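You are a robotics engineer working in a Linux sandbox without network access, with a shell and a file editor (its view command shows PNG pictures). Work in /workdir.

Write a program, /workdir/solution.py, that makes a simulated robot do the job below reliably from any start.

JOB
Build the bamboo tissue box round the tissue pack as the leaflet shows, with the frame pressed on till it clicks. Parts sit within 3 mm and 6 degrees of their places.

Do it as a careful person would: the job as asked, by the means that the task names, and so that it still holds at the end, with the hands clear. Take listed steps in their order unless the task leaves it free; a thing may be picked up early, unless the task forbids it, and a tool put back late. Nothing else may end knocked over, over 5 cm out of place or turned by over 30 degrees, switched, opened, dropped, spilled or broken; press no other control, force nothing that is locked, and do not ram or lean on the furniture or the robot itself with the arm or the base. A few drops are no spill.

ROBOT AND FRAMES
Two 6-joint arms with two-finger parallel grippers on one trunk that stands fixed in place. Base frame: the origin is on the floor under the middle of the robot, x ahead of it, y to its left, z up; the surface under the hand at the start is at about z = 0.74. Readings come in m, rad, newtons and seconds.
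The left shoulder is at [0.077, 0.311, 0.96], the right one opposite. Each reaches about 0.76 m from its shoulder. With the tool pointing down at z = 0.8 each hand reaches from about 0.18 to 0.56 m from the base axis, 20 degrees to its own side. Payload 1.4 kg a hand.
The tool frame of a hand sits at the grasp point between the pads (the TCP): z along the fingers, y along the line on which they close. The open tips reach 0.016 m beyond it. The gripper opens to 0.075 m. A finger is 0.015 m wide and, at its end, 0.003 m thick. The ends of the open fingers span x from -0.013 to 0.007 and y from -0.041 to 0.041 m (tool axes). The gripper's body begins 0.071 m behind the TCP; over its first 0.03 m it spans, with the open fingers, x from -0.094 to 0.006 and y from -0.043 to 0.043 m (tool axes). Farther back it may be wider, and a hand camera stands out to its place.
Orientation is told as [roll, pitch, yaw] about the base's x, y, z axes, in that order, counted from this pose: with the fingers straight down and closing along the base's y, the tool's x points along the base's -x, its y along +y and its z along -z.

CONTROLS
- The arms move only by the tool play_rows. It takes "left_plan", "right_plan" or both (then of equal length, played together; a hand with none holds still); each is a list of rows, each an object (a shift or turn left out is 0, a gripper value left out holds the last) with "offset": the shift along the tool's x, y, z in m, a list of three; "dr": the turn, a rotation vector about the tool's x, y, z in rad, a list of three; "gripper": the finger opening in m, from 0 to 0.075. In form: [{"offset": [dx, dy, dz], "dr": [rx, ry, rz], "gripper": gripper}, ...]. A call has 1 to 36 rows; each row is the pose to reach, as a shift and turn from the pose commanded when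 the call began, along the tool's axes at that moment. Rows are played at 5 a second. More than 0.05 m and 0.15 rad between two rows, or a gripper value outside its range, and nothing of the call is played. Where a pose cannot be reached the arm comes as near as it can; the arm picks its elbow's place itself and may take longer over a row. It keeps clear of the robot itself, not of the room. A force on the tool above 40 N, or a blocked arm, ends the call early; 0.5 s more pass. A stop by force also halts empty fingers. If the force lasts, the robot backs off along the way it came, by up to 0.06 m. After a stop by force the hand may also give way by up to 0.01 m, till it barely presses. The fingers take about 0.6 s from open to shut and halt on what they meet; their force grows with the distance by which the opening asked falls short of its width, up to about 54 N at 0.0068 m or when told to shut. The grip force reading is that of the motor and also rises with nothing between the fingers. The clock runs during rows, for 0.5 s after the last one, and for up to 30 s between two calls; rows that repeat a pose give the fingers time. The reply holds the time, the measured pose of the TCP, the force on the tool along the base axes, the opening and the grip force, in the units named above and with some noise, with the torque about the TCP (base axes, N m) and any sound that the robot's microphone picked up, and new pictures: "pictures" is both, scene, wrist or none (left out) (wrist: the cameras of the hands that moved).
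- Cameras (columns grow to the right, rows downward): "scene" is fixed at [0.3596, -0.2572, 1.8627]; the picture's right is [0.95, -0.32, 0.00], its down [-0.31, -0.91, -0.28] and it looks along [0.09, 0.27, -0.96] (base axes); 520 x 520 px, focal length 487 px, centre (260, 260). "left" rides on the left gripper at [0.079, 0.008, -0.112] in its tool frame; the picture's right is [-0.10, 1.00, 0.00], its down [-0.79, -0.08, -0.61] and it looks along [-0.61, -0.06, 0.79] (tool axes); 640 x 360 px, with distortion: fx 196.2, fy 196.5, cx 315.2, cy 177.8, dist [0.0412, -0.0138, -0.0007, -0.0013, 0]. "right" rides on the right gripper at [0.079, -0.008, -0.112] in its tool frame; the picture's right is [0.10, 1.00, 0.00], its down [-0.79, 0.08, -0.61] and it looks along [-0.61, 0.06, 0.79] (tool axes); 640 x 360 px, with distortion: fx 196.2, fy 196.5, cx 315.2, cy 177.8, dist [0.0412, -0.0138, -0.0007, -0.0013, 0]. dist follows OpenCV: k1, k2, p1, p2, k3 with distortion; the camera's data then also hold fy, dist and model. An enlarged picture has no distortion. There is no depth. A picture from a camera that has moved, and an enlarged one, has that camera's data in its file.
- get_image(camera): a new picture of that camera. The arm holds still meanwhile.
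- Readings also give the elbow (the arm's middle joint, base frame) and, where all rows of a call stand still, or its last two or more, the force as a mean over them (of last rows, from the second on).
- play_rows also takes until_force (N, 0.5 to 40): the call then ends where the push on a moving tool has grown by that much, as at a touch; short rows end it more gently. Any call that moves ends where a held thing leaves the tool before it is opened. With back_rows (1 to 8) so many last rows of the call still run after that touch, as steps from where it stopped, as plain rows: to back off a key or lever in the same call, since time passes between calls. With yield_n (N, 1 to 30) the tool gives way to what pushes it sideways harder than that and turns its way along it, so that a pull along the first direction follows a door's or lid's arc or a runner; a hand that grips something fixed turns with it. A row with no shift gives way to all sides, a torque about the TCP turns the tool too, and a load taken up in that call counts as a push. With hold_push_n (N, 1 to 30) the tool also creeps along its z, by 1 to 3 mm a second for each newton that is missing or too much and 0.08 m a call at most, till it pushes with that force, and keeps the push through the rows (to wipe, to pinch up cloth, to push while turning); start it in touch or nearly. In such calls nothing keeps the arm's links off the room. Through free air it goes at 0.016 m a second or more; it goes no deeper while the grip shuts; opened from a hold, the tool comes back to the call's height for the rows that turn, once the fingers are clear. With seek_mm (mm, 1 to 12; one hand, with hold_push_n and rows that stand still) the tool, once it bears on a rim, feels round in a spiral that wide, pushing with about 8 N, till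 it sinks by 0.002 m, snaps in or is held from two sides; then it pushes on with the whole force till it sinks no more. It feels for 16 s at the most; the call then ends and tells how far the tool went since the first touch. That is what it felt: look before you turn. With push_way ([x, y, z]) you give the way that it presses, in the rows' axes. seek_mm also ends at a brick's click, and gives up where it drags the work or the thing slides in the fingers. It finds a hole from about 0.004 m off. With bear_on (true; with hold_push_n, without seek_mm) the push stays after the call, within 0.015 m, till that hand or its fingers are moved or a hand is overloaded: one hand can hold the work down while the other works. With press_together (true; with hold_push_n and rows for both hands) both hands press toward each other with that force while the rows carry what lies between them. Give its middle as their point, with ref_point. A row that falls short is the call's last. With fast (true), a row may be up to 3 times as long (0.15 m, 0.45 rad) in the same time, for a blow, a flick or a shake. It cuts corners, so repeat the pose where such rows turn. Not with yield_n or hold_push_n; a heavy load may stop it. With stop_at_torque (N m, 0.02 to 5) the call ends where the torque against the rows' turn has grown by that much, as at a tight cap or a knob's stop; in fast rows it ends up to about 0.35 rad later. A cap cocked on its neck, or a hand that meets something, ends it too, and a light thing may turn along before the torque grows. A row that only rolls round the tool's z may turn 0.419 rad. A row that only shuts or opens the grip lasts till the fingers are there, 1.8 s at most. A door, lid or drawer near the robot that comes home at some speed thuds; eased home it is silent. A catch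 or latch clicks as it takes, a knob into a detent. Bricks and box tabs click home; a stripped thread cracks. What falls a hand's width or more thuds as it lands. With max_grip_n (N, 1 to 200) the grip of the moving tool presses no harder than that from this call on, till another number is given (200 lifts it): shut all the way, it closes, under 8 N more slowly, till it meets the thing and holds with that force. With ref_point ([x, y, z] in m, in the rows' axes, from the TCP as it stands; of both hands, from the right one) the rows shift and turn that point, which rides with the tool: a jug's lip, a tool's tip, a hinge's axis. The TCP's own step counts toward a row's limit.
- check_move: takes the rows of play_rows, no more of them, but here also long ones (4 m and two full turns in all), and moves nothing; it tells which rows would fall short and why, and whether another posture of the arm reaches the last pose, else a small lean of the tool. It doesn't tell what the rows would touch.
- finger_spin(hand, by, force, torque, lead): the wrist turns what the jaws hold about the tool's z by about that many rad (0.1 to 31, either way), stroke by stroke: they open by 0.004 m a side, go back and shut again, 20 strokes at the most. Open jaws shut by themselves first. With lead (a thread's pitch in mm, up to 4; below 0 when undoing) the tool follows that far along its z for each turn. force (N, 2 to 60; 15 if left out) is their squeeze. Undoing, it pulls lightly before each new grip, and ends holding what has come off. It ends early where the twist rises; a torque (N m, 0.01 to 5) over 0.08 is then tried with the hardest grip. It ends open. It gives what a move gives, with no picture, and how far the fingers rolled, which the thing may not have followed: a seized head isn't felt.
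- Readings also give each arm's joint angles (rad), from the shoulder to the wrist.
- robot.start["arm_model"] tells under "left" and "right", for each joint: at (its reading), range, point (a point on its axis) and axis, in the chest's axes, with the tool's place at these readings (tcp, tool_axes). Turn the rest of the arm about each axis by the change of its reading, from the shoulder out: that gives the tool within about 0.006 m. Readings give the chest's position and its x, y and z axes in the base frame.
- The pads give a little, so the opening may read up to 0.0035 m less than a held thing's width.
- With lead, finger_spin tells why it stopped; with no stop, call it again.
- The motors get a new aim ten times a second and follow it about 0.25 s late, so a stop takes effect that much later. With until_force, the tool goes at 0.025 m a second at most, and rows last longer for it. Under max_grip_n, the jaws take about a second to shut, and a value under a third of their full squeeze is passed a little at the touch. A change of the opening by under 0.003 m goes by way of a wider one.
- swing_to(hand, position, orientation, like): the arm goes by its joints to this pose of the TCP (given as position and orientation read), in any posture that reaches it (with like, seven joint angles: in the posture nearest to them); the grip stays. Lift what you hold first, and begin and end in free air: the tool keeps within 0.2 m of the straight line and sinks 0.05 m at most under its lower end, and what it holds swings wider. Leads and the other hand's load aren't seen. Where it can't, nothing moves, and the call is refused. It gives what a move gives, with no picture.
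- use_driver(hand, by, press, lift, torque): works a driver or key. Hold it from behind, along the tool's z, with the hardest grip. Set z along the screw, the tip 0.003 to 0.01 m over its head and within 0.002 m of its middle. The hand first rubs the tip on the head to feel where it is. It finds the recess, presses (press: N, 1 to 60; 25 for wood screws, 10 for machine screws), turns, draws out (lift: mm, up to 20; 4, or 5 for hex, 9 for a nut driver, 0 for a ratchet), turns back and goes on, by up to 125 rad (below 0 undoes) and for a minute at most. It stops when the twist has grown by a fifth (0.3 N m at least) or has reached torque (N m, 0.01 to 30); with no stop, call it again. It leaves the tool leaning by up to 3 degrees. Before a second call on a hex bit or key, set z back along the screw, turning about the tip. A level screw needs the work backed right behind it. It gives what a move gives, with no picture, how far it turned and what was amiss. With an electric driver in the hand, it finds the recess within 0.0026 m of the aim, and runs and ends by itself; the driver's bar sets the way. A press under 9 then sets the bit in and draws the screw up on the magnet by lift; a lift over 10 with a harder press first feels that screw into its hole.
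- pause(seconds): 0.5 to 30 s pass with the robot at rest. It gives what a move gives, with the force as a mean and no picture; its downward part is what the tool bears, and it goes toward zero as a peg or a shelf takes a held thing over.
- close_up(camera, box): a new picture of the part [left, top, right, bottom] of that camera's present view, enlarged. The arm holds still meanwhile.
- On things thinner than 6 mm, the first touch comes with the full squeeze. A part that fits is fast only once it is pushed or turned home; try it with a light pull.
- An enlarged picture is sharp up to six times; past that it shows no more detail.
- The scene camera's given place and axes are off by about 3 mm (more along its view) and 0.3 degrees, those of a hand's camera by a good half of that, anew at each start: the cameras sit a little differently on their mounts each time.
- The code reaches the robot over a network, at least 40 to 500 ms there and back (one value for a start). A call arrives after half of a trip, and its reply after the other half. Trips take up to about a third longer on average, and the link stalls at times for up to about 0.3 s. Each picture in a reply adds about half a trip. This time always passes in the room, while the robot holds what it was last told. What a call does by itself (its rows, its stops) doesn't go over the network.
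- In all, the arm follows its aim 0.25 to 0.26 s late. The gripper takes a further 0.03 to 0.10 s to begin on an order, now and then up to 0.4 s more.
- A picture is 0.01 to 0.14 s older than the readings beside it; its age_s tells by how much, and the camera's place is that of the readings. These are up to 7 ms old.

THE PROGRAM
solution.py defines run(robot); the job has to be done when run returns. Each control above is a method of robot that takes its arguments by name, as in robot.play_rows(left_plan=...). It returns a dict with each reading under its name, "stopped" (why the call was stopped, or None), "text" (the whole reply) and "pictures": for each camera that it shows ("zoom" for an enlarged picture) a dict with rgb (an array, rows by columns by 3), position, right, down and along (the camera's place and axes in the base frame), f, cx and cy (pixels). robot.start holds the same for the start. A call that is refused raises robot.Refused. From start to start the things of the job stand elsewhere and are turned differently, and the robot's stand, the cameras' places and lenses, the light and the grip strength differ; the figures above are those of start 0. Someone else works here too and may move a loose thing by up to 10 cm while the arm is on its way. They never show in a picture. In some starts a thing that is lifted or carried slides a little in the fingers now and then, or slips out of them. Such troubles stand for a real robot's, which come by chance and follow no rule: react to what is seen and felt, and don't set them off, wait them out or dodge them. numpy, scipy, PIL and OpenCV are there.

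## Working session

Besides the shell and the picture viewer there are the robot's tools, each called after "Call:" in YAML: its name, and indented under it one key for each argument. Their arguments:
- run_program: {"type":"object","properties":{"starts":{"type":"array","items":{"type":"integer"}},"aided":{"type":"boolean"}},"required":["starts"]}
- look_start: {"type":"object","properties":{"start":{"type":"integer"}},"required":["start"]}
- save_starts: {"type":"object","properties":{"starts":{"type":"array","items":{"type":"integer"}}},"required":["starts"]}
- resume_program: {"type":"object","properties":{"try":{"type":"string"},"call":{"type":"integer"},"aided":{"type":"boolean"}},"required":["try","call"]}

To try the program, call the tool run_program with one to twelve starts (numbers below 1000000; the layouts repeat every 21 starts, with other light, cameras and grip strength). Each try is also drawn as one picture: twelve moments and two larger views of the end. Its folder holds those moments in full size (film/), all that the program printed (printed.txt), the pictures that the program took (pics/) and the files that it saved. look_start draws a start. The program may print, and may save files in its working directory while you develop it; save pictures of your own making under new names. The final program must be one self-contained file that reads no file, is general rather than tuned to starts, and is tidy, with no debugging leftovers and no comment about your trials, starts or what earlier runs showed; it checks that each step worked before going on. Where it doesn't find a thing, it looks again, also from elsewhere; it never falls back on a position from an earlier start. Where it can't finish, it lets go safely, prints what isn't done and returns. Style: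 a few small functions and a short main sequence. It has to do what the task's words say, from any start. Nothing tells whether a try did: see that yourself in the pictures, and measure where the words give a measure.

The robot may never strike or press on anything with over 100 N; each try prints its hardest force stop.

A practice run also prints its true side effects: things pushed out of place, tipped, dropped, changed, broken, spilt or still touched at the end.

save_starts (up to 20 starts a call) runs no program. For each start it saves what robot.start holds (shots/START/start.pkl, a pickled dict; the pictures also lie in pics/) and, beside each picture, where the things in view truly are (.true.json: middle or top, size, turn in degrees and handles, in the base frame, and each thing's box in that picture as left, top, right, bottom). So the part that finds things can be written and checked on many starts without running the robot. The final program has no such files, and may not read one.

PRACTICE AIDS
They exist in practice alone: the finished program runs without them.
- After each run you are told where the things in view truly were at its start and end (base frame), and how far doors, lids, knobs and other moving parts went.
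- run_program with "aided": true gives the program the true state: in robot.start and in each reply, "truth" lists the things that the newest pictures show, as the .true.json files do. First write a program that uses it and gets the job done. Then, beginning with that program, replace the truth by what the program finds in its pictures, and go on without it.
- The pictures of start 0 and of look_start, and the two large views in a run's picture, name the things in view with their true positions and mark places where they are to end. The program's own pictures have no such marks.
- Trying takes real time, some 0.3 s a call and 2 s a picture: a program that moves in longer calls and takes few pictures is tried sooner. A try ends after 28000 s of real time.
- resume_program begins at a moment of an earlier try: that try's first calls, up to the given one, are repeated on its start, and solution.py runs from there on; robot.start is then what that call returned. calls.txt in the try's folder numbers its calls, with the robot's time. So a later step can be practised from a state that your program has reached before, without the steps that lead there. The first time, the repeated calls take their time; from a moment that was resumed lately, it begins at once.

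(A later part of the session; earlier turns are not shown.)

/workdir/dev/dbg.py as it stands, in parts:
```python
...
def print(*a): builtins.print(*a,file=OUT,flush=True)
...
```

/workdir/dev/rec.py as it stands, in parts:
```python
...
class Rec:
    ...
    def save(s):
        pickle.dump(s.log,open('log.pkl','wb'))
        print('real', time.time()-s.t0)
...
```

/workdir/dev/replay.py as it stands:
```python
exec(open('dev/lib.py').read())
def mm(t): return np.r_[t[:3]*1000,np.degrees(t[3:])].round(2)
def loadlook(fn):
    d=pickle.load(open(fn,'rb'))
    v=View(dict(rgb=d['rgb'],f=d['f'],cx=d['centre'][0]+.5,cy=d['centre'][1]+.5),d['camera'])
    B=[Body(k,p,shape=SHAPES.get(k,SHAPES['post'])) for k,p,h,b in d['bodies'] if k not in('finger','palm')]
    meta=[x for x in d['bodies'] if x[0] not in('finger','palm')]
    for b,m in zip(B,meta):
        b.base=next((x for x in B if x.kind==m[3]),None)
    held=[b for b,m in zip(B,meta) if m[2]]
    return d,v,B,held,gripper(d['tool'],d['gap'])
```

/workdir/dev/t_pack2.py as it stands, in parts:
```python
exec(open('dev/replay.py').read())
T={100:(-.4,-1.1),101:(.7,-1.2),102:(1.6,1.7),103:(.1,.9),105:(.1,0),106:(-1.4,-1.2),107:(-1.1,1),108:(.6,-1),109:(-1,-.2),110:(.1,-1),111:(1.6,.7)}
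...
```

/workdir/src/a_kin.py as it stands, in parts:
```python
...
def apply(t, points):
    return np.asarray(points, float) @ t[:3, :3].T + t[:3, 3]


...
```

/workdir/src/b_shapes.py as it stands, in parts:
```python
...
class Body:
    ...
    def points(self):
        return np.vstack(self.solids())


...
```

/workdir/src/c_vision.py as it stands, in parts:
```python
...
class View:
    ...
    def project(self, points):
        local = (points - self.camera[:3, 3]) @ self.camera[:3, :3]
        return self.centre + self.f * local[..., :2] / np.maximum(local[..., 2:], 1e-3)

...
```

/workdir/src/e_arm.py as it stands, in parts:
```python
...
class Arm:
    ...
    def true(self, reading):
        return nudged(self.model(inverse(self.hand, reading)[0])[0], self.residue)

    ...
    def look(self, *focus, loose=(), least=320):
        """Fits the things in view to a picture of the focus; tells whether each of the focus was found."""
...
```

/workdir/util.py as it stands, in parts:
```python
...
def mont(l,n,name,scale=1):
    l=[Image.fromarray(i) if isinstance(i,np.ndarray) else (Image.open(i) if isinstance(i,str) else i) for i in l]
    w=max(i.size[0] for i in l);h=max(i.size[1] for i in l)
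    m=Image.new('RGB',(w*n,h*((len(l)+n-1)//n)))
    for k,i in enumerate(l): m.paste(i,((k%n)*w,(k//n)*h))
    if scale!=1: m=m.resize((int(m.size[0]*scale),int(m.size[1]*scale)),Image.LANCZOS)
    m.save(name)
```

```bash
cd /workdir; awk '/===== long/{n++} n==2' runs/030_start112/out.txt | cut -c1-330 | head -90
```

```text
===== long
PLAN long None ('right', 1.09, array([32.5 ,  0.  , 77.32]), 0.4)
    #371 t661.7 play_ r n2  [0.3307, -0.0342, 0.8874] F [-0.3, -0.4, -1.5] gap 0.0162 0.2 
    #372 t667.3 play_ r n25  [0.5689, -0.2298, 0.8922] F [-3.9, -0.8, 0.0] gap 0.0162 0.1 
  look082 r tool [ 0.1  0.1 -0.   0.3  0.1  0.1] | rack 0.99/142 [ 0.1  0.2  0.   0.   0.  -0.1]
    #375 t670.4 play_ r n5  [0.5828, -0.2285, 0.8485] F [-2.9, -0.7, 0.1] gap 0.0162 0.1 
  look083 r tool [-0.1  0.5  0.4  0.   0.1  0. ] | long 0.84/28 [-0.1 -1.  -0.  -0.   0.  -0.1]
    #378 t672.9 play_ r n2  [0.5836, -0.2294, 0.8411] F [3.5, 2.1, -0.5] gap 0.0162 0.1 
    #379 t674.9 play_ r n7 {'until_force': 12} [0.5847, -0.2288, 0.8183] F [1.2, -0.1, 1.0] gap 0.0162 0.1 
   at [ 0.6  1.3 -0.8  0.2 -0.1  0. ] long 0
    #380 t675.9 play_ r n1 {'max_grip_n': 200} [0.585, -0.2286, 0.8185] F [-3.7, -1.0, 0.4] gap 0.003 54.5 
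    #381 t677.5 play_ r n5  [0.5843, -0.2301, 0.8379] F [0.7, -0.1, -0.7] gap 0.003 53.9 
   wide long 0.83 0.83 0.2 [-0.3  0.1 -0.4  0.   0.1  0.1]
  look084 r tool [-0.1  0.1 -1.1  0.1  0.   0. ] | long 0.83/11 [-0.  -0.  -0.   0.  -0.  -0.1]
    #384 t683.3 play_ r n18  [0.4643, -0.2689, 0.8572] F [0.4, 0.1, 0.7] gap 0.003 54.2 
   wide long 0.83 0.85 1.3 [-0.3  0.2 -0.5 -0.1  0.1  0. ]
  look085 r tool [-0.2 -1.2  0.2  0.  -0.3 -0.2] | rack 0.99/206 [ 0.1  0.4  0.  -0.   0.   0. ] | long 0.83/11 [-0.2 -0.1  0.  -0.   0.1 -0.1]
    #387 t686.5 play_ r n5  [0.4651, -0.2699, 0.8377] F [-0.2, 0.0, 0.9] gap 0.003 54.3 
   wide long 0.83 0.82 0.5 [-0.1 -0.1 -0.8  0.1  0.1  0.1]
  look086 r tool [-0.1  0.9  0.   0.   0.1  0.2] | rack 0.99/198 [-0.  -0.4  0.   0.  -0.  -0. ] | long 0.83/11 [ 0.   0.3 -0.1  0.  -0.2 -0.1]
    #390 t688.9 play_ r n1  [0.4651, -0.271, 0.8342] F [-3.0, -1.4, 1.0] gap 0.003 53.6 
   tried [-0.3  0.1 -0. ] grip [ 1.  -0.1 -0.1  0.1  0.1  0.1]
    #391 t690.1 play_ r n3  [0.4651, -0.2719, 0.8297] F [-0.8, 3.8, 11.6] gap 0.003 53.9 
   down 5 top 11.2 off [0. 0. 0.] [ 1.7 -0.2 10.2  0.2 -0.9  0.1] [-0.8  3.8 11.6]
    #392 t691.1 play_ r n2 {'until_force': 15} [0.4664, -0.2734, 0.8282] F [-4.3, 6.1, 18.6] gap 0.003 54.2 
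   down -2 top 10.5 off [0. 0. 0.] [ 5.4  0.2  8.1  0.  -2.4  0.2] [-4.3  6.1 18.6]
    #393 t692.9 play_ r n6  [0.4654, -0.2724, 0.8362] F [0.7, 0.7, -2.2] gap 0.003 54.0 
    #394 t693.7 play_ r n1  [0.4654, -0.2723, 0.8361] F [-0.1, 0.4, -0.4] gap 0.003 53.9 
    #395 t694.5 play_ r n1  [0.4649, -0.2726, 0.8355] F [2.4, 0.5, -0.8] gap 0.003 53.9 
   tried [ 1.8 -0.8 -0. ] grip [ 1.  -0.1 -0.1  0.1  0.1  0.1]
    #396 t695.7 play_ r n3  [0.4656, -0.2717, 0.8262] F [-0.5, 0.0, 3.3] gap 0.003 54.3 
   down 5 top 7.4 off [ 0.4 -0.5  0. ] [ 0.3 -0.3  7.2 -0.3  0.2  0. ] [-0.5  0.   3.3]
    #397 t696.7 play_ r n2 {'until_force': 15} [0.4656, -0.2731, 0.8214] F [0.6, 0.0, 5.9] gap 0.003 53.8 
   down -2 top 2.5 off [ 0.4 -0.5  0. ] [ 2.2 -0.7  2.2 -0.2 -0.3 -0.1] [0.6 0.  5.9]
    #398 t697.7 play_ r n1  [0.4651, -0.2726, 0.8188] F [-1.5, 0.1, 1.8] gap 0.0163 0.1 
    #399 t699.1 play_ r n4  [0.4658, -0.2731, 0.8461] F [-0.3, -0.5, -1.2] gap 0.0163 0.1 
  look087 r tool [-0.1 -0.2  0.2 -0.1  0.  -0. ] | rack 0.97/208 [ 0.1  0.1 -0.  -0.  -0.   0.1] | long 0.90/27 [-0.2 -0.9  0.2  0.4 -0.1  0.1]
SEATED long True [ 0.8 -0.6  0.2  0.2  0.4  0. ]
PLAN long ('right', 0.0, array([ 0. ,  0. , 76.6]), 0.0) None
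    #402 t701.7 play_ r n2  [0.4656, -0.2731, 0.8919] F [0.0, 0.0, -0.6] gap 0.0163 0.1 
    #403 t708.5 play_ r n31  [0.4585, -0.2367, 0.8957] F [1.2, 1.1, -0.2] gap 0.0163 0.1 
  look088 r tool [ 0.1 -0.  -0.5  0.  -0.1  0.1] | rack 0.95/277 [ 0.1  0.   0.  -0.   0.  -0.2]
    #406 t711.5 play_ r n5  [0.4585, -0.2366, 0.8537] F [0.0, 0.3, 0.6] gap 0.0163 0.1 
  look089 r tool [ 0.1  0.5  0.6 -0.2 -0.1  0. ] | long 0.87/54 [ 0.2 -1.7  0.   0.  -0.  -0.2]
    #409 t714.0 play_ r n2  [0.4583, -0.2387, 0.8469] F [0.2, 0.4, 2.0] gap 0.0163 0.0 
    #410 t716.0 play_ r n7 {'until_force': 12} [0.4596, -0.2398, 0.8235] F [0.6, 0.2, 0.4] gap 0.0163 0.1 
   at [ 0.6 -0.6 -0.5  0.  -0.1 -0.1] long 0
    #411 t717.4 play_ r n1 {'max_grip_n': 200} [0.4596, -0.2398, 0.8234] F [-0.2, 0.1, 1.0] gap 0.0034 53.8 
    #412 t719.0 play_ r n5  [0.4592, -0.2392, 0.8431] F [0.1, -0.1, -0.6] gap 0.0034 53.3 
   wide long 0.76 0.91 8.2 [ 5.6  0.3 -4.9 -0.1  6.8 -0.1]
  look090 r tool [-0.  -0.4 -0.4  0.   0.1 -0.1] | long 0.76/36 [ 0.4  0.4  0.1  0.2  0.1 -0.2]
    #415 t725.3 play_ r n21  [0.262, 0.0341, 0.9342] F [0.4, 0.5, 0.7] gap 0.0034 54.0 
   wide long 0.77 0.89 7.3 [ 3.5  0.1 -5.5  0.   5.3  0.2]
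  look091 r tool [-0.5  0.1  1.2 -0.   0.1  0.1] | board 0.97/76 [ 0.3  0.1  0.  -0.  -0.   0.1] | long 0.77/40 [-0.2  0.2  0.2 -0.4  0.  -0.5]
    #418 t728.9 play_ r n5  [0.263, 0.0339, 0.915] F [0.6, 2.2, 0.9] gap 0.0034 53.8 
   wide long 0.72 0.86 9.8 [ 4.   0.2 -5.5  0.   5.6  0.2]
  look092 r tool [-0.2  0.2 -0.1  0.   0.   0.1] | board 0.97/82 [ 0.2 -0.1  0.  -0.  -0.   0. ] | long 0.72/40 [-0.4  0.1  0.1 -0.4  0.1 -0.5]
    #421 t731.7 play_ r n1  [0.2638, 0.0328, 0.9103] F [-1.8, -3.2, 0.0] gap 0.0034 54.1 
   tried [-0.5 -0.  -0. ] grip [ 1.   0.3 -0.7  0.2  0.3  0.5]
    #422 t732.7 play_ r n2  [0.2637, 0.0326, 0.9052] F [2.9, 3.8, 3.1] gap 0.0034 54.0 
   down 70 top 70.2 off [0. 0. 0.] [-0.8 -0.2 70.  -0.1  0.1  0.1] [2.9 3.8 3.1]
    #423 t737.0 play_ r n18 {'until_force': 15} [0.2667, 0.038, 0.8466] F [-1.2, -2.2, 2.8] gap 0.003 53.9 ["stopped in row 18 (right hand): the force on the tool changed by as much as was asked; the commanded pose now lies on the row's line, as far along as the tool got"]
   down -2 top 13.0 off [0. 0. 0.] [ 7.2  1.3 11.4  0.4 -1.6 -0.1] [-1.2 -2.2  2.8]
    #424 t741.2 play_ r n18  [0.2668, 0.0354, 0.913] F [-0.3, -0.2, -1.0] gap 0.003 54.4 
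    #425 t742.0 swing r n0  [0.2661, 0.033, 0.9162] F [1.1, 2.9, -0.4] gap 0.003 54.1 
    #426 t742.9 play_ r n1  [0.266, 0.033, 0.916] F [0.3, 0.2, 0.2] gap 0.003 54.2 
    #427 t743.8 play_ r n1  [0.265, 0.0337, 0.9127] F [-0.9, -1.8, 0.3] gap 0.003 54.2 
   tried [ 1.  -0.2 -0.1] grip [ 1.   0.3 -0.7  0.2  0.3  0.5]
    #428 t744.8 play_ r n2  [0.2641, 0.0337, 0.9057] F [-0.1, 0.8, 0.7] gap 0.003 53.4 
   down 70 top 70.6 off [ 0.8 -0.4  0.1] [ 0.3  0.2 70.5 -0.2  0.1 -0. ] [-0.1  0.8  0.7]
    #429 t749.1 play_ r n18 {'until_force': 15} [0.2665, 0.038, 0.8461] F [-1.4, -2.4, 1.5] gap 0.003 54.3 ["stopped in row 18 (right hand): the force on the tool changed by as much as was asked; the commanded pose now lies on the row's line, as far along as the tool got"]
   down -2 top 12.0 off [ 0.8 -0.4  0.1] [ 6.4  1.2 10.9  0.3 -1.1 -0.3] [-1.4 -2.4  1.5]
    #430 t753.3 play_ r n18  [0.2657, 0.0348, 0.9128] F [-0.2, 0.9, -0.4] gap 0.003 54.3 
    #431 t754.1 swing r n0  [0.2648, 0.0337, 0.9151] F [-1.7, -3.7, -2.0] gap 0.003 53.8 
    #432 t754.9 play_ r n1  [0.2642, 0.033, 0.9142] F [2.5, 2.2, 0.4] gap 0.003 54.0 
    #433 t755.7 play_ r n1  [0.264, 0.0332, 0.9122] F [1.9, 2.5, -0.4] gap 0.003 54.3 
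   tried [-0.3  0.  -0. ] grip [ 1.   0.3 -0.7  0.2  0.3  0.5]
    #434 t756.7 play_ r n2  [0.2642, 0.0327, 0.9055] F [1.5, 1.6, 0.4] gap 0.003 54.3 
   down 70 top 70.6 off [0.3 0.5 0.2] [-0.6 -0.6 70.3 -0.2  0.3 -0. ] [1.5 1.6 0.4]
    #435 t760.9 play_ r n18 {'until_force': 15} [0.2664, 0.0381, 0.8458] F [-0.4, -1.3, 0.5] gap 0.003 53.8 ["stopped in row 18 (right hand): the force on the tool changed by as much as was asked; the commanded pose now lies on the row's line, as far along as the tool got"]
   down -2 top 12.0 off [0.3 0.5 0.2] [ 6.7  1.2 10.6  0.2 -1.3 -0.1] [-0.4 -1.3  0.5]
    #436 t765.2 play_ r n18  [0.2663, 0.0358, 0.9132] F [-0.4, -0.7, -0.6] gap 0.003 53.9 
    #437 t766.0 swing r n0  [0.2646, 0.0336, 0.9159] F [-2.8, -2.8, -0.3] gap 0.003 53.5 
    #438 t766.8 play_ r n1  [0.2645, 0.0327, 0.9147] F [1.4, 1.9, -0.7] gap 0.003 54.1 
   wide long 0.3 0.39 -2.6 [ 2.9  0.2 -7.4  0.2  0.3  0.8]
   wide long 0.3 0.48 5.1 [18.3  0.5 -7.   0.  -0.4  1.6]
  look093 r tool [ 0.8 -0.3 -0.1 -0.1 -0.1 -0.1] | board 0.87/56 [-0.6  0.  -0.  -0.  -0.   0.3] | long 0.30/39 [-0.1  0.  -0.   0.   0.1  0.1]
TROUBLE the board is not where it was
    #441 t774.5 play_ r n24  [0.2929, -0.4635, 0.9315] F [0.5, 0.0, 0.8] gap 0.003 53.9 
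still frame 0.95 [ 0.3  0.   0.  -0.  -0.   0.2]
```

```bash
cd /workdir; python3 -c "
from PIL import Image
ims=[Image.open(f'runs/030_start112/look{n:03d}.jpg').resize((800,450)) for n in (89,90,92,93)]
o=Image.new('RGB',(1600,900))
for i,m in enumerate(ims): o.paste(m,(800*(i%2),450*(i//2)))
o.save('/tmp/a.jpg',quality=90)"; ls runs/030_start120/pics | head -30
```

```text
000_left.json
000_left.png
000_right.json
000_right.png
000_scene.json
000_scene.png
007_scene.json
007_scene.png
008_zoom.json
008_zoom.png
009_zoom.json
009_zoom.png
010_zoom.json
010_zoom.png
011_zoom.json
011_zoom.png
013_zoom.json
013_zoom.png
014_zoom.json
014_zoom.png
015_zoom.json
015_zoom.png
019_scene.json
019_scene.png
020_zoom.json
020_zoom.png
024_zoom.json
024_zoom.png
026_zoom.json
026_zoom.png
```

View /tmp/a.jpg

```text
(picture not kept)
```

```bash
cd /workdir; awk '/===== long/{n++} n==1' runs/030_start117/out.txt | cut -c1-230 | head -62
```

```text
===== long
PLAN long ('right', 0.72, array([ 4.7, -0. , 77.7]), 0.55) ('right', 0.41, array([ 1.79,  0.  , 77.28]), 0.2)
    #283 t488.1 play_ r n2  [0.3419, 0.0694, 0.8938] F [0.4, 0.9, -1.1] gap 0.016 0.0 
    #284 t495.8 play_ r n35  [0.5541, -0.1933, 0.8987] F [3.2, 0.1, 0.0] gap 0.016 0.1 
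  look064 r tool [ 0.2 -0.6  0.1 -0.1 -0.1 -0.1] | rack 0.97/180 [-0.2  0.2  0.  -0.  -0.   0.1]
    #287 t499.1 play_ r n5  [0.5691, -0.1891, 0.8556] F [-4.6, -0.2, -0.3] gap 0.016 0.1 
  look065 r tool [ 0.5 -0.4 -0.2 -0.   0.2 -0. ] | long 0.78/46 [-0.2 -0.1 -0.  -0.   0.1 -0.1]
    #290 t501.8 play_ r n2  [0.57, -0.1913, 0.8495] F [3.4, 0.5, 0.2] gap 0.016 0.1 
    #291 t503.7 play_ r n6 {'until_force': 12} [0.5695, -0.1904, 0.8251] F [3.9, -0.3, 0.3] gap 0.016 0.0 
   at [-0.1  1.9 -0.3  0.2 -0.   0.6] long 0
    #292 t504.8 play_ r n1 {'max_grip_n': 200} [0.5698, -0.1909, 0.8244] F [-3.0, 0.0, -0.1] gap 0.0034 57.2 
    #293 t506.5 play_ r n5  [0.5701, -0.1912, 0.8459] F [-1.6, -0.5, -0.6] gap 0.0034 57.0 
   wide long 0.75 0.81 2.4 [-2.   0.3 -0.1 -0.1 -0.  -0. ]
  look066 r tool [ 0.1  1.3 -0.5  0.1  0.   0.1] | long 0.75/26 [ 0.3 -0.1 -0.  -0.1 -0.2  0.1]
    #296 t511.9 play_ r n15  [0.4819, -0.1926, 0.8641] F [0.2, 0.3, 0.5] gap 0.0034 57.1 
   wide long 0.84 0.84 0.4 [-1.6 -0.   1.7  0.  -1.3  0.1]
  look067 r tool [-0.7 -0.9  0.4 -0.1 -0.3 -0.2] | rack 0.99/177 [ 0.1  0.4  0.  -0.  -0.   0. ] | long 0.84/28 [-0.1  0.3 -0.   0.   0.  -0.1]
    #299 t515.5 play_ r n6  [0.4855, -0.1939, 0.8417] F [-3.1, -0.4, 0.9] gap 0.0034 56.8 
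   wide long 0.85 0.88 1.5 [-2.   0.2 -0.3 -0.1 -0.1  0. ]
  look068 r tool [-0.2  1.1 -0.4  0.  -0.1  0.1] | rack 0.99/186 [ 0.  -0.4  0.   0.  -0.  -0. ] | long 0.85/26 [ 0.2 -0.5 -0.1 -0.1 -0.1  0. ]
    #302 t518.1 play_ r n1  [0.4853, -0.195, 0.8401] F [0.1, -0.2, 0.4] gap 0.0034 56.3 
   tried [-0.6  0.1  0. ] grip [-1.9  0.2 -1.3 -0.1 -0.3 -0. ]
    #303 t519.4 play_ r n3  [0.4847, -0.1956, 0.8295] F [0.9, 0.6, 0.6] gap 0.0034 57.1 
   down 5 top 5.0 off [0. 0. 0.] [-0.1 -0.5  5.  -0.  -0.  -0. ] [0.9 0.6 0.6]
    #304 t520.5 play_ r n2 {'until_force': 15} [0.4847, -0.1962, 0.8234] F [0.6, 0.0, 0.7] gap 0.0034 57.0 
   down -2 top -1.1 off [0. 0. 0.] [ 0.5 -0.5 -1.1 -0.  -0.  -0. ] [0.6 0.  0.7]
    #305 t521.6 play_ r n1  [0.4846, -0.1961, 0.8232] F [0.3, 0.2, 0.1] gap 0.016 0.2 
    #306 t523.3 play_ r n4  [0.483, -0.1927, 0.851] F [2.2, -0.3, -0.4] gap 0.016 0.1 
  look069 r tool [ 0.1 -1.3 -0.5 -0.1 -0.1 -0.1] | rack 0.97/182 [-0.1  0.5  0.  -0.   0.  -0. ] | long 0.52/51 [-2.9  0.1 -0.  -0.5  2.   3.6]
SEATED long True [ 0.3 -2.8 -0.  -2.  -0.4  3.6]
    #309 t526.2 play_ r n3  [0.4809, -0.1886, 0.8793] F [1.4, -0.1, -1.0] gap 0.016 0.1 
  look070 r tool [-0.3  0.  -0.3 -0.  -0.1 -0. ] | rack 0.99/191 [ 0.1 -0.   0.   0.  -0.  -0. ] | long 0.91/49 [ 0.5 -1.1 -1.2 -0.   2.8  0. ]
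SEATED long True [ 1.1  0.4 -1.2 -2.8  0.1  0. ]
PLAN long ('right', 0.0, array([ 0. ,  0. , 76.6]), 0.0) None
    #312 t528.8 play_ r n1  [0.4814, -0.188, 0.8939] F [0.2, 0.0, -1.5] gap 0.016 0.1 
    #313 t530.5 play_ r n5  [0.4847, -0.1886, 0.9014] F [-2.3, -0.7, -0.2] gap 0.016 0.0 
  look071 r tool [-0.1 -1.5  0.5  0.6 -0.2 -0.1] | rack 0.99/230 [ 0.4  0.3  0.  -0.  -0.  -0.1]
    #316 t533.7 play_ r n5  [0.4843, -0.1876, 0.8562] F [-0.1, -0.2, 0.9] gap 0.016 0.0 
  look072 r tool [ 0.1  1.   0.3 -0.2  0.1  0. ] | long 0.79/58 [-0.3  0.5 -0.  -0.1  2.9  0.1]
    #319 t536.6 play_ r n3  [0.4907, -0.1906, 0.8482] F [-2.8, -0.5, -0.1] gap 0.016 0.0 
    #320 t538.5 play_ r n6 {'until_force': 12} [0.4891, -0.1916, 0.8243] F [-4.4, -1.6, 0.7] gap 0.016 0.1 
   at [-0.6 -0.2 -0.4 -0.3  0.4  0.2] long 0
    #321 t539.7 play_ r n1 {'max_grip_n': 200} [0.4895, -0.1911, 0.8241] F [1.6, 0.5, 1.1] gap 0.0032 57.4 
    #322 t541.4 play_ r n5  [0.4894, -0.1912, 0.8443] F [1.1, -0.8, -0.7] gap 0.0032 57.0 
   wide long 0.76 0.73 -0.8 [ 0.   0.4  0.2 -0.2 -0.6 -0. ]
  look073 r tool [ 0.4  1.1 -0.6 -0.1  0.1  0.2] | long 0.76/35 [-0.9  0.1  0.1  0.2  0.6 -0.1]
    #325 t548.9 play_ r n25  [0.328, -0.0184, 0.9333] F [1.5, 2.2, 0.4] gap 0.0032 56.9 
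   wide long 0.72 0.82 1.7 [-4.3  0.1 -1.7  0.  -0.4  0. ]
  look074 r tool [ 0.  -0.6  0.7 -0.   0.2 -0.1] | board 0.97/76 [-0.4  0.   0.   0.   0.  -0.3] | long 0.72/36 [-0.1  0.1  0.  -0.1  0.  -0.2]
    #328 t552.6 play_ r n5  [0.3326, -0.0189, 0.9177] F [1.8, 2.2, 5.7] gap 0.0032 56.9 
   wide long 0.6 0.68 2.0 [ 5.9 -0.2 -7.   0.2  3.   0.3]
  look075 r tool [-0.7  0.9  0.5  0.1 -0.1  0.1] | board 0.96/80 [ 0.2 -0.2 -0.  -0.  -0.   0. ] | long 0.60/39 [-0.5 -0.3  0.  -0.1  0.  -0.2]
    #331 t555.7 play_ r n2  [0.3325, -0.0203, 0.914] F [1.1, 2.8, 8.3] gap 0.0032 56.9 
   tried [0.5 1.5 0.4] grip [ 0.7  0.1 -0.6  0.   0.4  0.2]
    #332 t557.0 play_ r n2  [0.3332, -0.019, 0.9087] F [-2.9, -3.5, 8.7] gap 0.0032 57.5 
   down 70 top 74.9 off [0. 0. 0.] [ 2.4  1.6 74.1  0.1 -0.8  0. ] [-2.9 -3.5  8.7]
    #333 t558.3 play_ r n3  [0.3328, -0.0201, 0.9134] F [-2.7, -3.6, -1.3] gap 0.0032 56.4 
    #334 t559.2 play_ r n1  [0.3329, -0.0199, 0.9135] F [-0.5, -1.5, -1.3] gap 0.0032 57.2 
    #335 t560.1 play_ r n1  [0.3328, -0.0204, 0.9118] F [1.7, 1.4, 3.1] gap 0.0032 57.0 
   tried [ 0.3  0.9 -0. ] grip [ 0.7  0.1 -0.6  0.   0.4  0.2]
    #336 t561.2 play_ r n2  [0.333, -0.021, 0.9091] F [0.6, 1.4, 12.9] gap 0.0032 56.9 
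   down 70 top 75.1 off [-0.2 -0.8 -0.2] [ 0.5  0.3 74.6  0.  -0.5 -0. ] [ 0.6  1.4 12.9]
```

```bash
cd /workdir; cat > dev/mont.py <<'E'
import sys
from PIL import Image
# mont.py cols width run:look[:l,t,r,b] ...
cols,w=int(sys.argv[1]),int(sys.argv[2]); ims=[]
for a in sys.argv[3:]:
    p=a.split(':'); m=Image.open(p[0] if len(p)==1 else f'runs/{p[0]}/look{int(p[1]):03d}.jpg').convert('RGB')
    if len(p)>2: m=m.crop(tuple(map(int,p[2].split(','))))
    ims.append(m.resize((w,round(w*m.height/m.width)),Image.LANCZOS))
h=max(m.height for m in ims); o=Image.new('RGB',(cols*w,h*-(-len(ims)//cols)))
for i,m in enumerate(ims): o.paste(m,(w*(i%cols),h*(i//cols)))
o.save('/tmp/a.jpg',quality=90)
E
R=030_start117; B=330,0,630,540; python3 dev/mont.py 5 330 $R:70:$B $R:72:$B $R:73:$B $R:74:$B $R:75:$B; grep -E 'look.*\| long' runs/030_start132/out.txt runs/030_start125/out.txt | cut -c1-200
```

```text
runs/030_start132/out.txt:  look070 r tool [ 0.   0.2 -0.1 -0.1  0.1 -0. ] | long 0.84/58 [ 0.1 -0.2 -0.  -0.   0.1 -0. ]
runs/030_start132/out.txt:  look071 r tool [-0.1  0.4 -0.5 -0.1  0.  -0. ] | long 0.84/36 [ 0.4 -0.8  0.  -0.1 -0.1  0.1]
runs/030_start132/out.txt:  look072 r tool [-0.6  1.2  0.6  0.2 -0.4  0.3] | board 0.87/110 [ 0.1 -0.4 -0.  -0.  -0.   0.1] | long 0.73/38 [ 0.5  0.8  0.   0.2 -0.1  0.1]
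runs/030_start132/out.txt:  look073 r tool [-0.5  0.2  0.5  0.1 -0.1  0.1] | board 0.87/124 [-0.4 -0.  -0.   0.   0.  -0. ] | long 0.90/34 [ 0.5  0.8  0.1  0.2 -0.1  0. ]
runs/030_start132/out.txt:  look074 r tool [ 0.9 -0.6 -0.3 -0.4  0.1 -0.2] | board 0.87/145 [-0.   0.1  0.   0.   0.  -0. ] | long 0.96/46 [-0.2  0.2 -0.3 -0.1 -0.1  0.2]
runs/030_start132/out.txt:  look076 r tool [-0.1  0.6 -0.1 -0.3 -0.1  0. ] | long 0.83/59 [ 0.4 -0.3 -0.   0.  -0.  -0.2]
runs/030_start132/out.txt:  look077 r tool [-0.1  0.9 -0.9 -0.   0.   0. ] | long 0.83/35 [-0.1 -1.8  0.1 -0.9  0.1 -0. ]
runs/030_start132/out.txt:  look078 r tool [-0.3 -0.1  1.6  0.1 -0.3  0.1] | board 0.97/76 [ 0.2 -0.1 -0.  -0.  -0.   0. ] | long 0.93/40 [ 1.1  1.4  0.1  0.2 -0.1  0.1]
runs/030_start132/out.txt:  look079 r tool [-0.2 -0.   0.   0.   0.1 -0. ] | board 0.97/81 [ 0.1  0.1  0.   0.   0.  -0. ] | long 0.93/39 [ 1.3  1.6  0.1  0.3 -0.3  0.1]
runs/030_start132/out.txt:  look080 r tool [ 1.1 -0.2 -0.9 -0.3 -0.1 -0.1] | board 0.89/113 [-0.4  0.  -0.  -0.  -0.   0. ] | long 0.96/48 [-0.5  0.2 -0.2 -0.  -0.1  0.2]
runs/030_start125/out.txt:  look070 r tool [ 0.3  0.9 -0.9  0.2  0.1 -0. ] | long 0.92/60 [ 0.4 -0.8 -0.  -0.  -0.3  0. ]
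runs/030_start125/out.txt:  look071 r tool [-0.  -0.7  0.1 -0.1 -0.1 -0.1] | long 0.84/55 [ 0.5  1.5  0.1  0.9 -0.5 -0.3]
runs/030_start125/out.txt:  look072 r tool [ 0.6 -0.6  1.5  0.1 -0.3 -0.1] | board 0.74/69 [-0.8  0.5 -0.   0.  -0.  -0.1] | long 0.88/58 [ 1.1  1.1  0.1  0.6 -0.8 -0.1]
runs/030_start125/out.txt:  look073 r tool [-0.1 -0.1  0.3  0.1 -0.1  0.1] | board 0.75/64 [-0.1  0.  -0.   0.  -0.  -0.1] | long 0.89/56 [ 0.1  0.  -0.1  0.1 -0.3 -0.1]
runs/030_start125/out.txt:  look074 r tool [ 0.2  0.2 -0.5  0.1  0.4  0. ] | board 0.63/37 [ 0.2  0.  -0.  -0.   0.   0.1] | long 0.93/38 [-0.5  0.6  0.3  0.2  0.1 -0.1]
runs/030_start125/out.txt:  look076 r tool [ 0.7  1.1  0.9 -0.2  0.  -0. ] | long 0.79/51 [-0.4 -1.3 -0.  -0.  -0.  -0.2]
runs/030_start125/out.txt:  look077 r tool [ 0.1 -0.  -0.9 -0.1  0.  -0. ] | long 0.82/32 [ 0.5 -0.4 -0.1 -0.2 -0.3  0.1]
runs/030_start125/out.txt:  look078 r tool [ 0.8 -0.3  1.9  0.1 -0.5 -0.1] | rack 0.99/223 [-0.9  0.5 -0.   0.   0.  -0. ] | long 0.80/32 [ 0.2 -0.3 -0.1 -0.1 -0.1  0.1]
runs/030_start125/out.txt:  look079 r tool [-0.1  0.1 -0.1 -0.1 -0.1 -0. ] | rack 0.99/218 [ 0.1 -0.1 -0.   0.   0.   0. ] | long 0.71/32 [ 0.4 -0.3 -0.1 -0.1 -0.3  0.1]
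runs/030_start125/out.txt:  look080 r tool [ 0.1 -0.6 -0.6 -0.   0.1 -0. ] | rack 0.98/232 [-0.   0.4  0.  -0.  -0.  -0.1] | long 0.89/42 [ 0.2  2.  -2.5  0.1 -0.  -0. ]
runs/030_start125/out.txt:  look082 r tool [ 0.7 -0.9  0.3  0.5  0.1  0.1] | long 0.90/54 [ 0.4  1.1 -0.   0.   0.1  0.1]
runs/030_start125/out.txt:  look083 r tool [ 0.4 -0.  -0.4 -0.1  0.  -0.1] | long 0.92/35 [-0.   0.2 -0.   0.1 -0.1 -0.1]
runs/030_start125/out.txt:  look084 r tool [0.1 0.  1.3 0.  0.1 0.1] | board 0.97/77 [-0.7  0.6 -0.   0.  -0.  -0.1] | long 0.76/39 [-0.  -0.1  0.  -0.1 -0.1 -0. ]
runs/030_start125/out.txt:  look085 r tool [ 0.6 -0.2  0.2  0.1  0.  -0.1] | board 0.96/54 [-0.3 -0.2  0.  -0.   0.   0.1] | long 0.76/39 [-0.2 -0.3  0.  -0.2 -0.  -0. ]
runs/030_start125/out.txt:  look086 r tool [-0.   0.3 -0.9 -0.2 -0.   0. ] | board 0.81/115 [-0.5  0.1 -0.  -0.   0.   0. ] | long 0.94/48 [-0.9  0.3 -0.2 -0.  -0.1  0. ]
```

View /tmp/a.jpg

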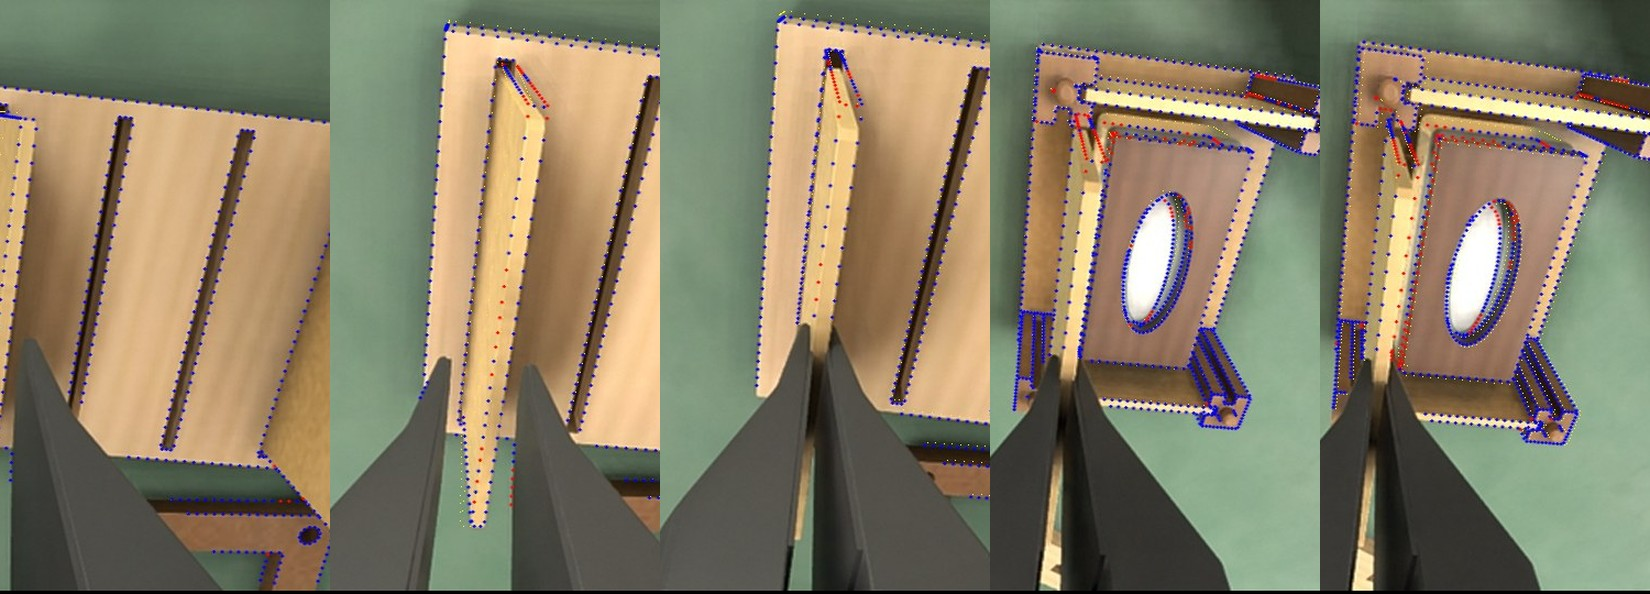

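```bash
cd /workdir; export OMP_NUM_THREADS=1 OPENBLAS_NUM_THREADS=1; python3 - <<'E'
import json
for t in json.load(open('shots/0/pics/000_scene.true.json'))['things']:
    if 'panel' in t['name']: print(t)
E
cat > dev/v_corner.py <<'E'
exec(open('dev/replay.py').read())
ims=[]
for a in sys.argv[1:]:
    r,n=a.split(':'); d,v,B,held,G=loadlook(f'runs/{r}/look{int(n):03d}.pkl')
    p=held[0] if held else min([b for b in B if b.kind in('long','short')],key=lambda b:norm((b.pose-d['tool'])[:2,3]))
    sg=np.sign((inv(p.pose)@d['camera'])[0,3]); h=p.shape.corners[0][:,0].max()
    c=v.project(apply(p.pose,[sg*h,0,.055])); S=4; W=50
    M=np.array([[S,0,-S*(c[0]-W)],[0,S,-S*(c[1]-W)]]); im=cv2.warpAffine(v.rgb,M,(2*W*S,2*W*S),flags=cv2.INTER_CUBIC)
    for q in v.project(p.points()): cv2.circle(im,tuple((M@np.r_[q,1]).round().astype(int)),2,(255,0,0),-1)
    cv2.putText(im,a[-6:],(5,15),0,.5,(0,0,255)); ims.append(im)
while len(ims)%4: ims.append(ims[0]*0)
Image.fromarray(np.vstack([np.hstack(ims[i:i+4]) for i in range(0,len(ims),4)])).save('/tmp/a.jpg',quality=92)
E
python3 dev/v_corner.py 030_start132:{70,71,73,79} 030_start125:{71,73,83,85} 030_start112:{89,92} 030_start117:{72,74}
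```

```text
{'name': 'short panel', 'centre': [0.464, -0.153, 0.783], 'size': [0.087, 0.004, 0.074], 'yaw': -115.0, 'tilt': 0, 'foot_top_z': [0.746, 0.82], 'box': [289, 317, 296, 360]}
{'name': 'short panel', 'centre': [0.503, -0.17, 0.783], 'size': [0.087, 0.004, 0.074], 'yaw': -115.0, 'tilt': 0, 'foot_top_z': [0.746, 0.82], 'box': [308, 319, 315, 362]}
{'name': 'long panel', 'centre': [0.541, -0.188, 0.783], 'size': [0.117, 0.004, 0.074], 'yaw': -115.0, 'tilt': 0, 'foot_top_z': [0.746, 0.82], 'box': [326, 314, 335, 371]}
{'name': 'long panel', 'centre': [0.579, -0.205, 0.783], 'size': [0.117, 0.004, 0.074], 'yaw': -115.0, 'tilt': 0, 'foot_top_z': [0.746, 0.82], 'box': [345, 316, 354, 373]}
{'name': 'panel rack', 'centre': [0.522, -0.179, 0.75], 'size': [0.132, 0.16, 0.02], 'yaw': -115.0, 'tilt': 0, 'foot_top_z': [0.74, 0.76], 'box': [281, 311, 356, 377]}
```

View /tmp/a.jpg

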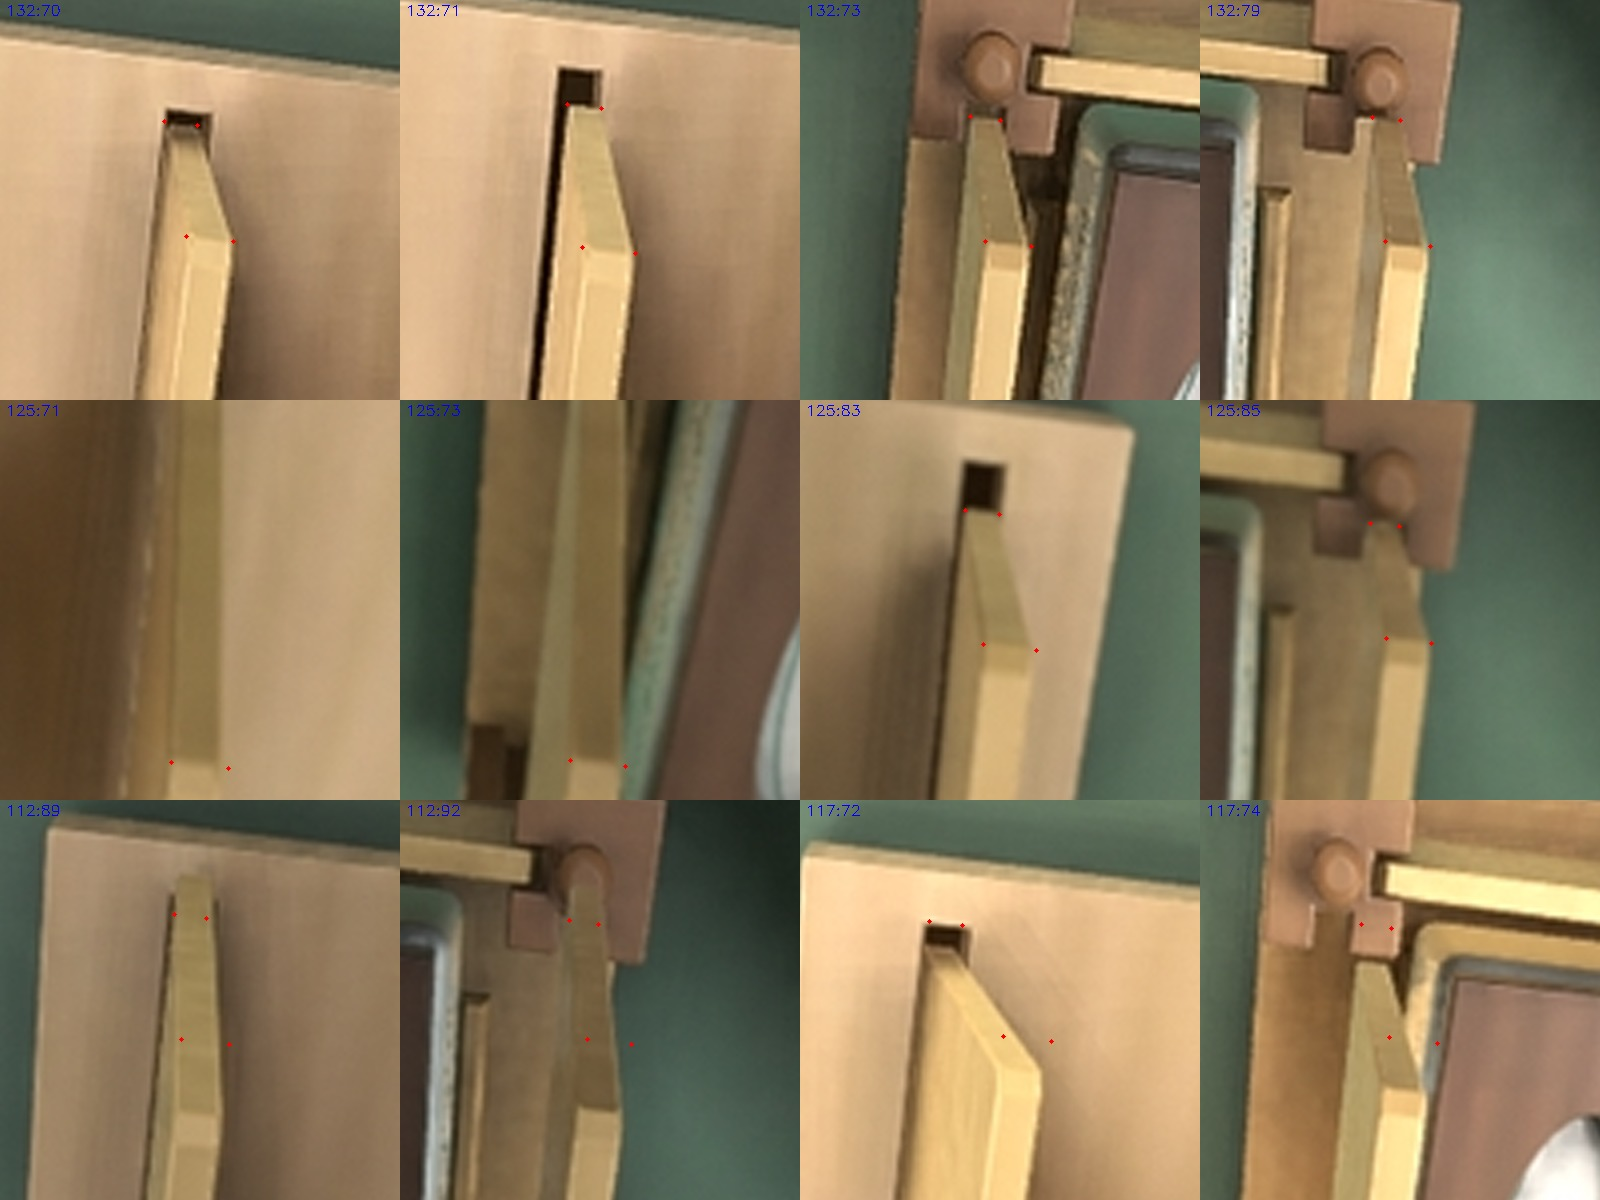

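```bash
cd /workdir; cat dev/t_slid.py; P=runs/030_start120/pics; python3 dev/mont.py 3 520 $P/007_scene.png $P/014_zoom.png $P/020_zoom.png; ls -d runs/*/look001.pkl | wc -l; ls -d runs/*/look001.pkl | cut -c6-8 | uniq -c | tr '\n' ' '
```

```text
exec(open('dev/replay.py').read())
import re
for run_ in sorted(glob.glob(sys.argv[1])):
    for l in open(run_+'/out.txt'):
        if not l.startswith('  look'): continue
        sup={k:float(s) for k,s in re.findall(r'\| (\w+) ([\d.]+)/',l)}
        if min(sup.values())>.58: continue
        d,v,B,held,G=loadlook(f'{run_}/{l[2:9]}.pkl')
        if not held or sup.get(held[0].kind,1)>.58: continue
        p=held[0]; F=[Fit(v,B+G,[Freedom([p],d['tool'],s)]) for s in(IN_HAND,3*SLID)]
        take=F[1].support(p)>F[0].support(p)+.1 and F[1].score>F[0].score+3 and F[1].pose_of(p)[2,3]<=F[0].pose_of(p)[2,3]
        print(run_[5:],l[6:9],p.kind,sup[p.kind],[round(float(f.support(p)),2) for f in F],'TAKE' if take else '',mm(gap_between(inv(d['tool'])@F[1].pose_of(p),inv(d['tool'])@F[0].pose_of(p))).round(0) if take else '',flush=True)
100
      1 013       1 014       4 015      12 017       6 018      12 019       4 022      12 023      12 024      12 025      12 026      12 030 
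```

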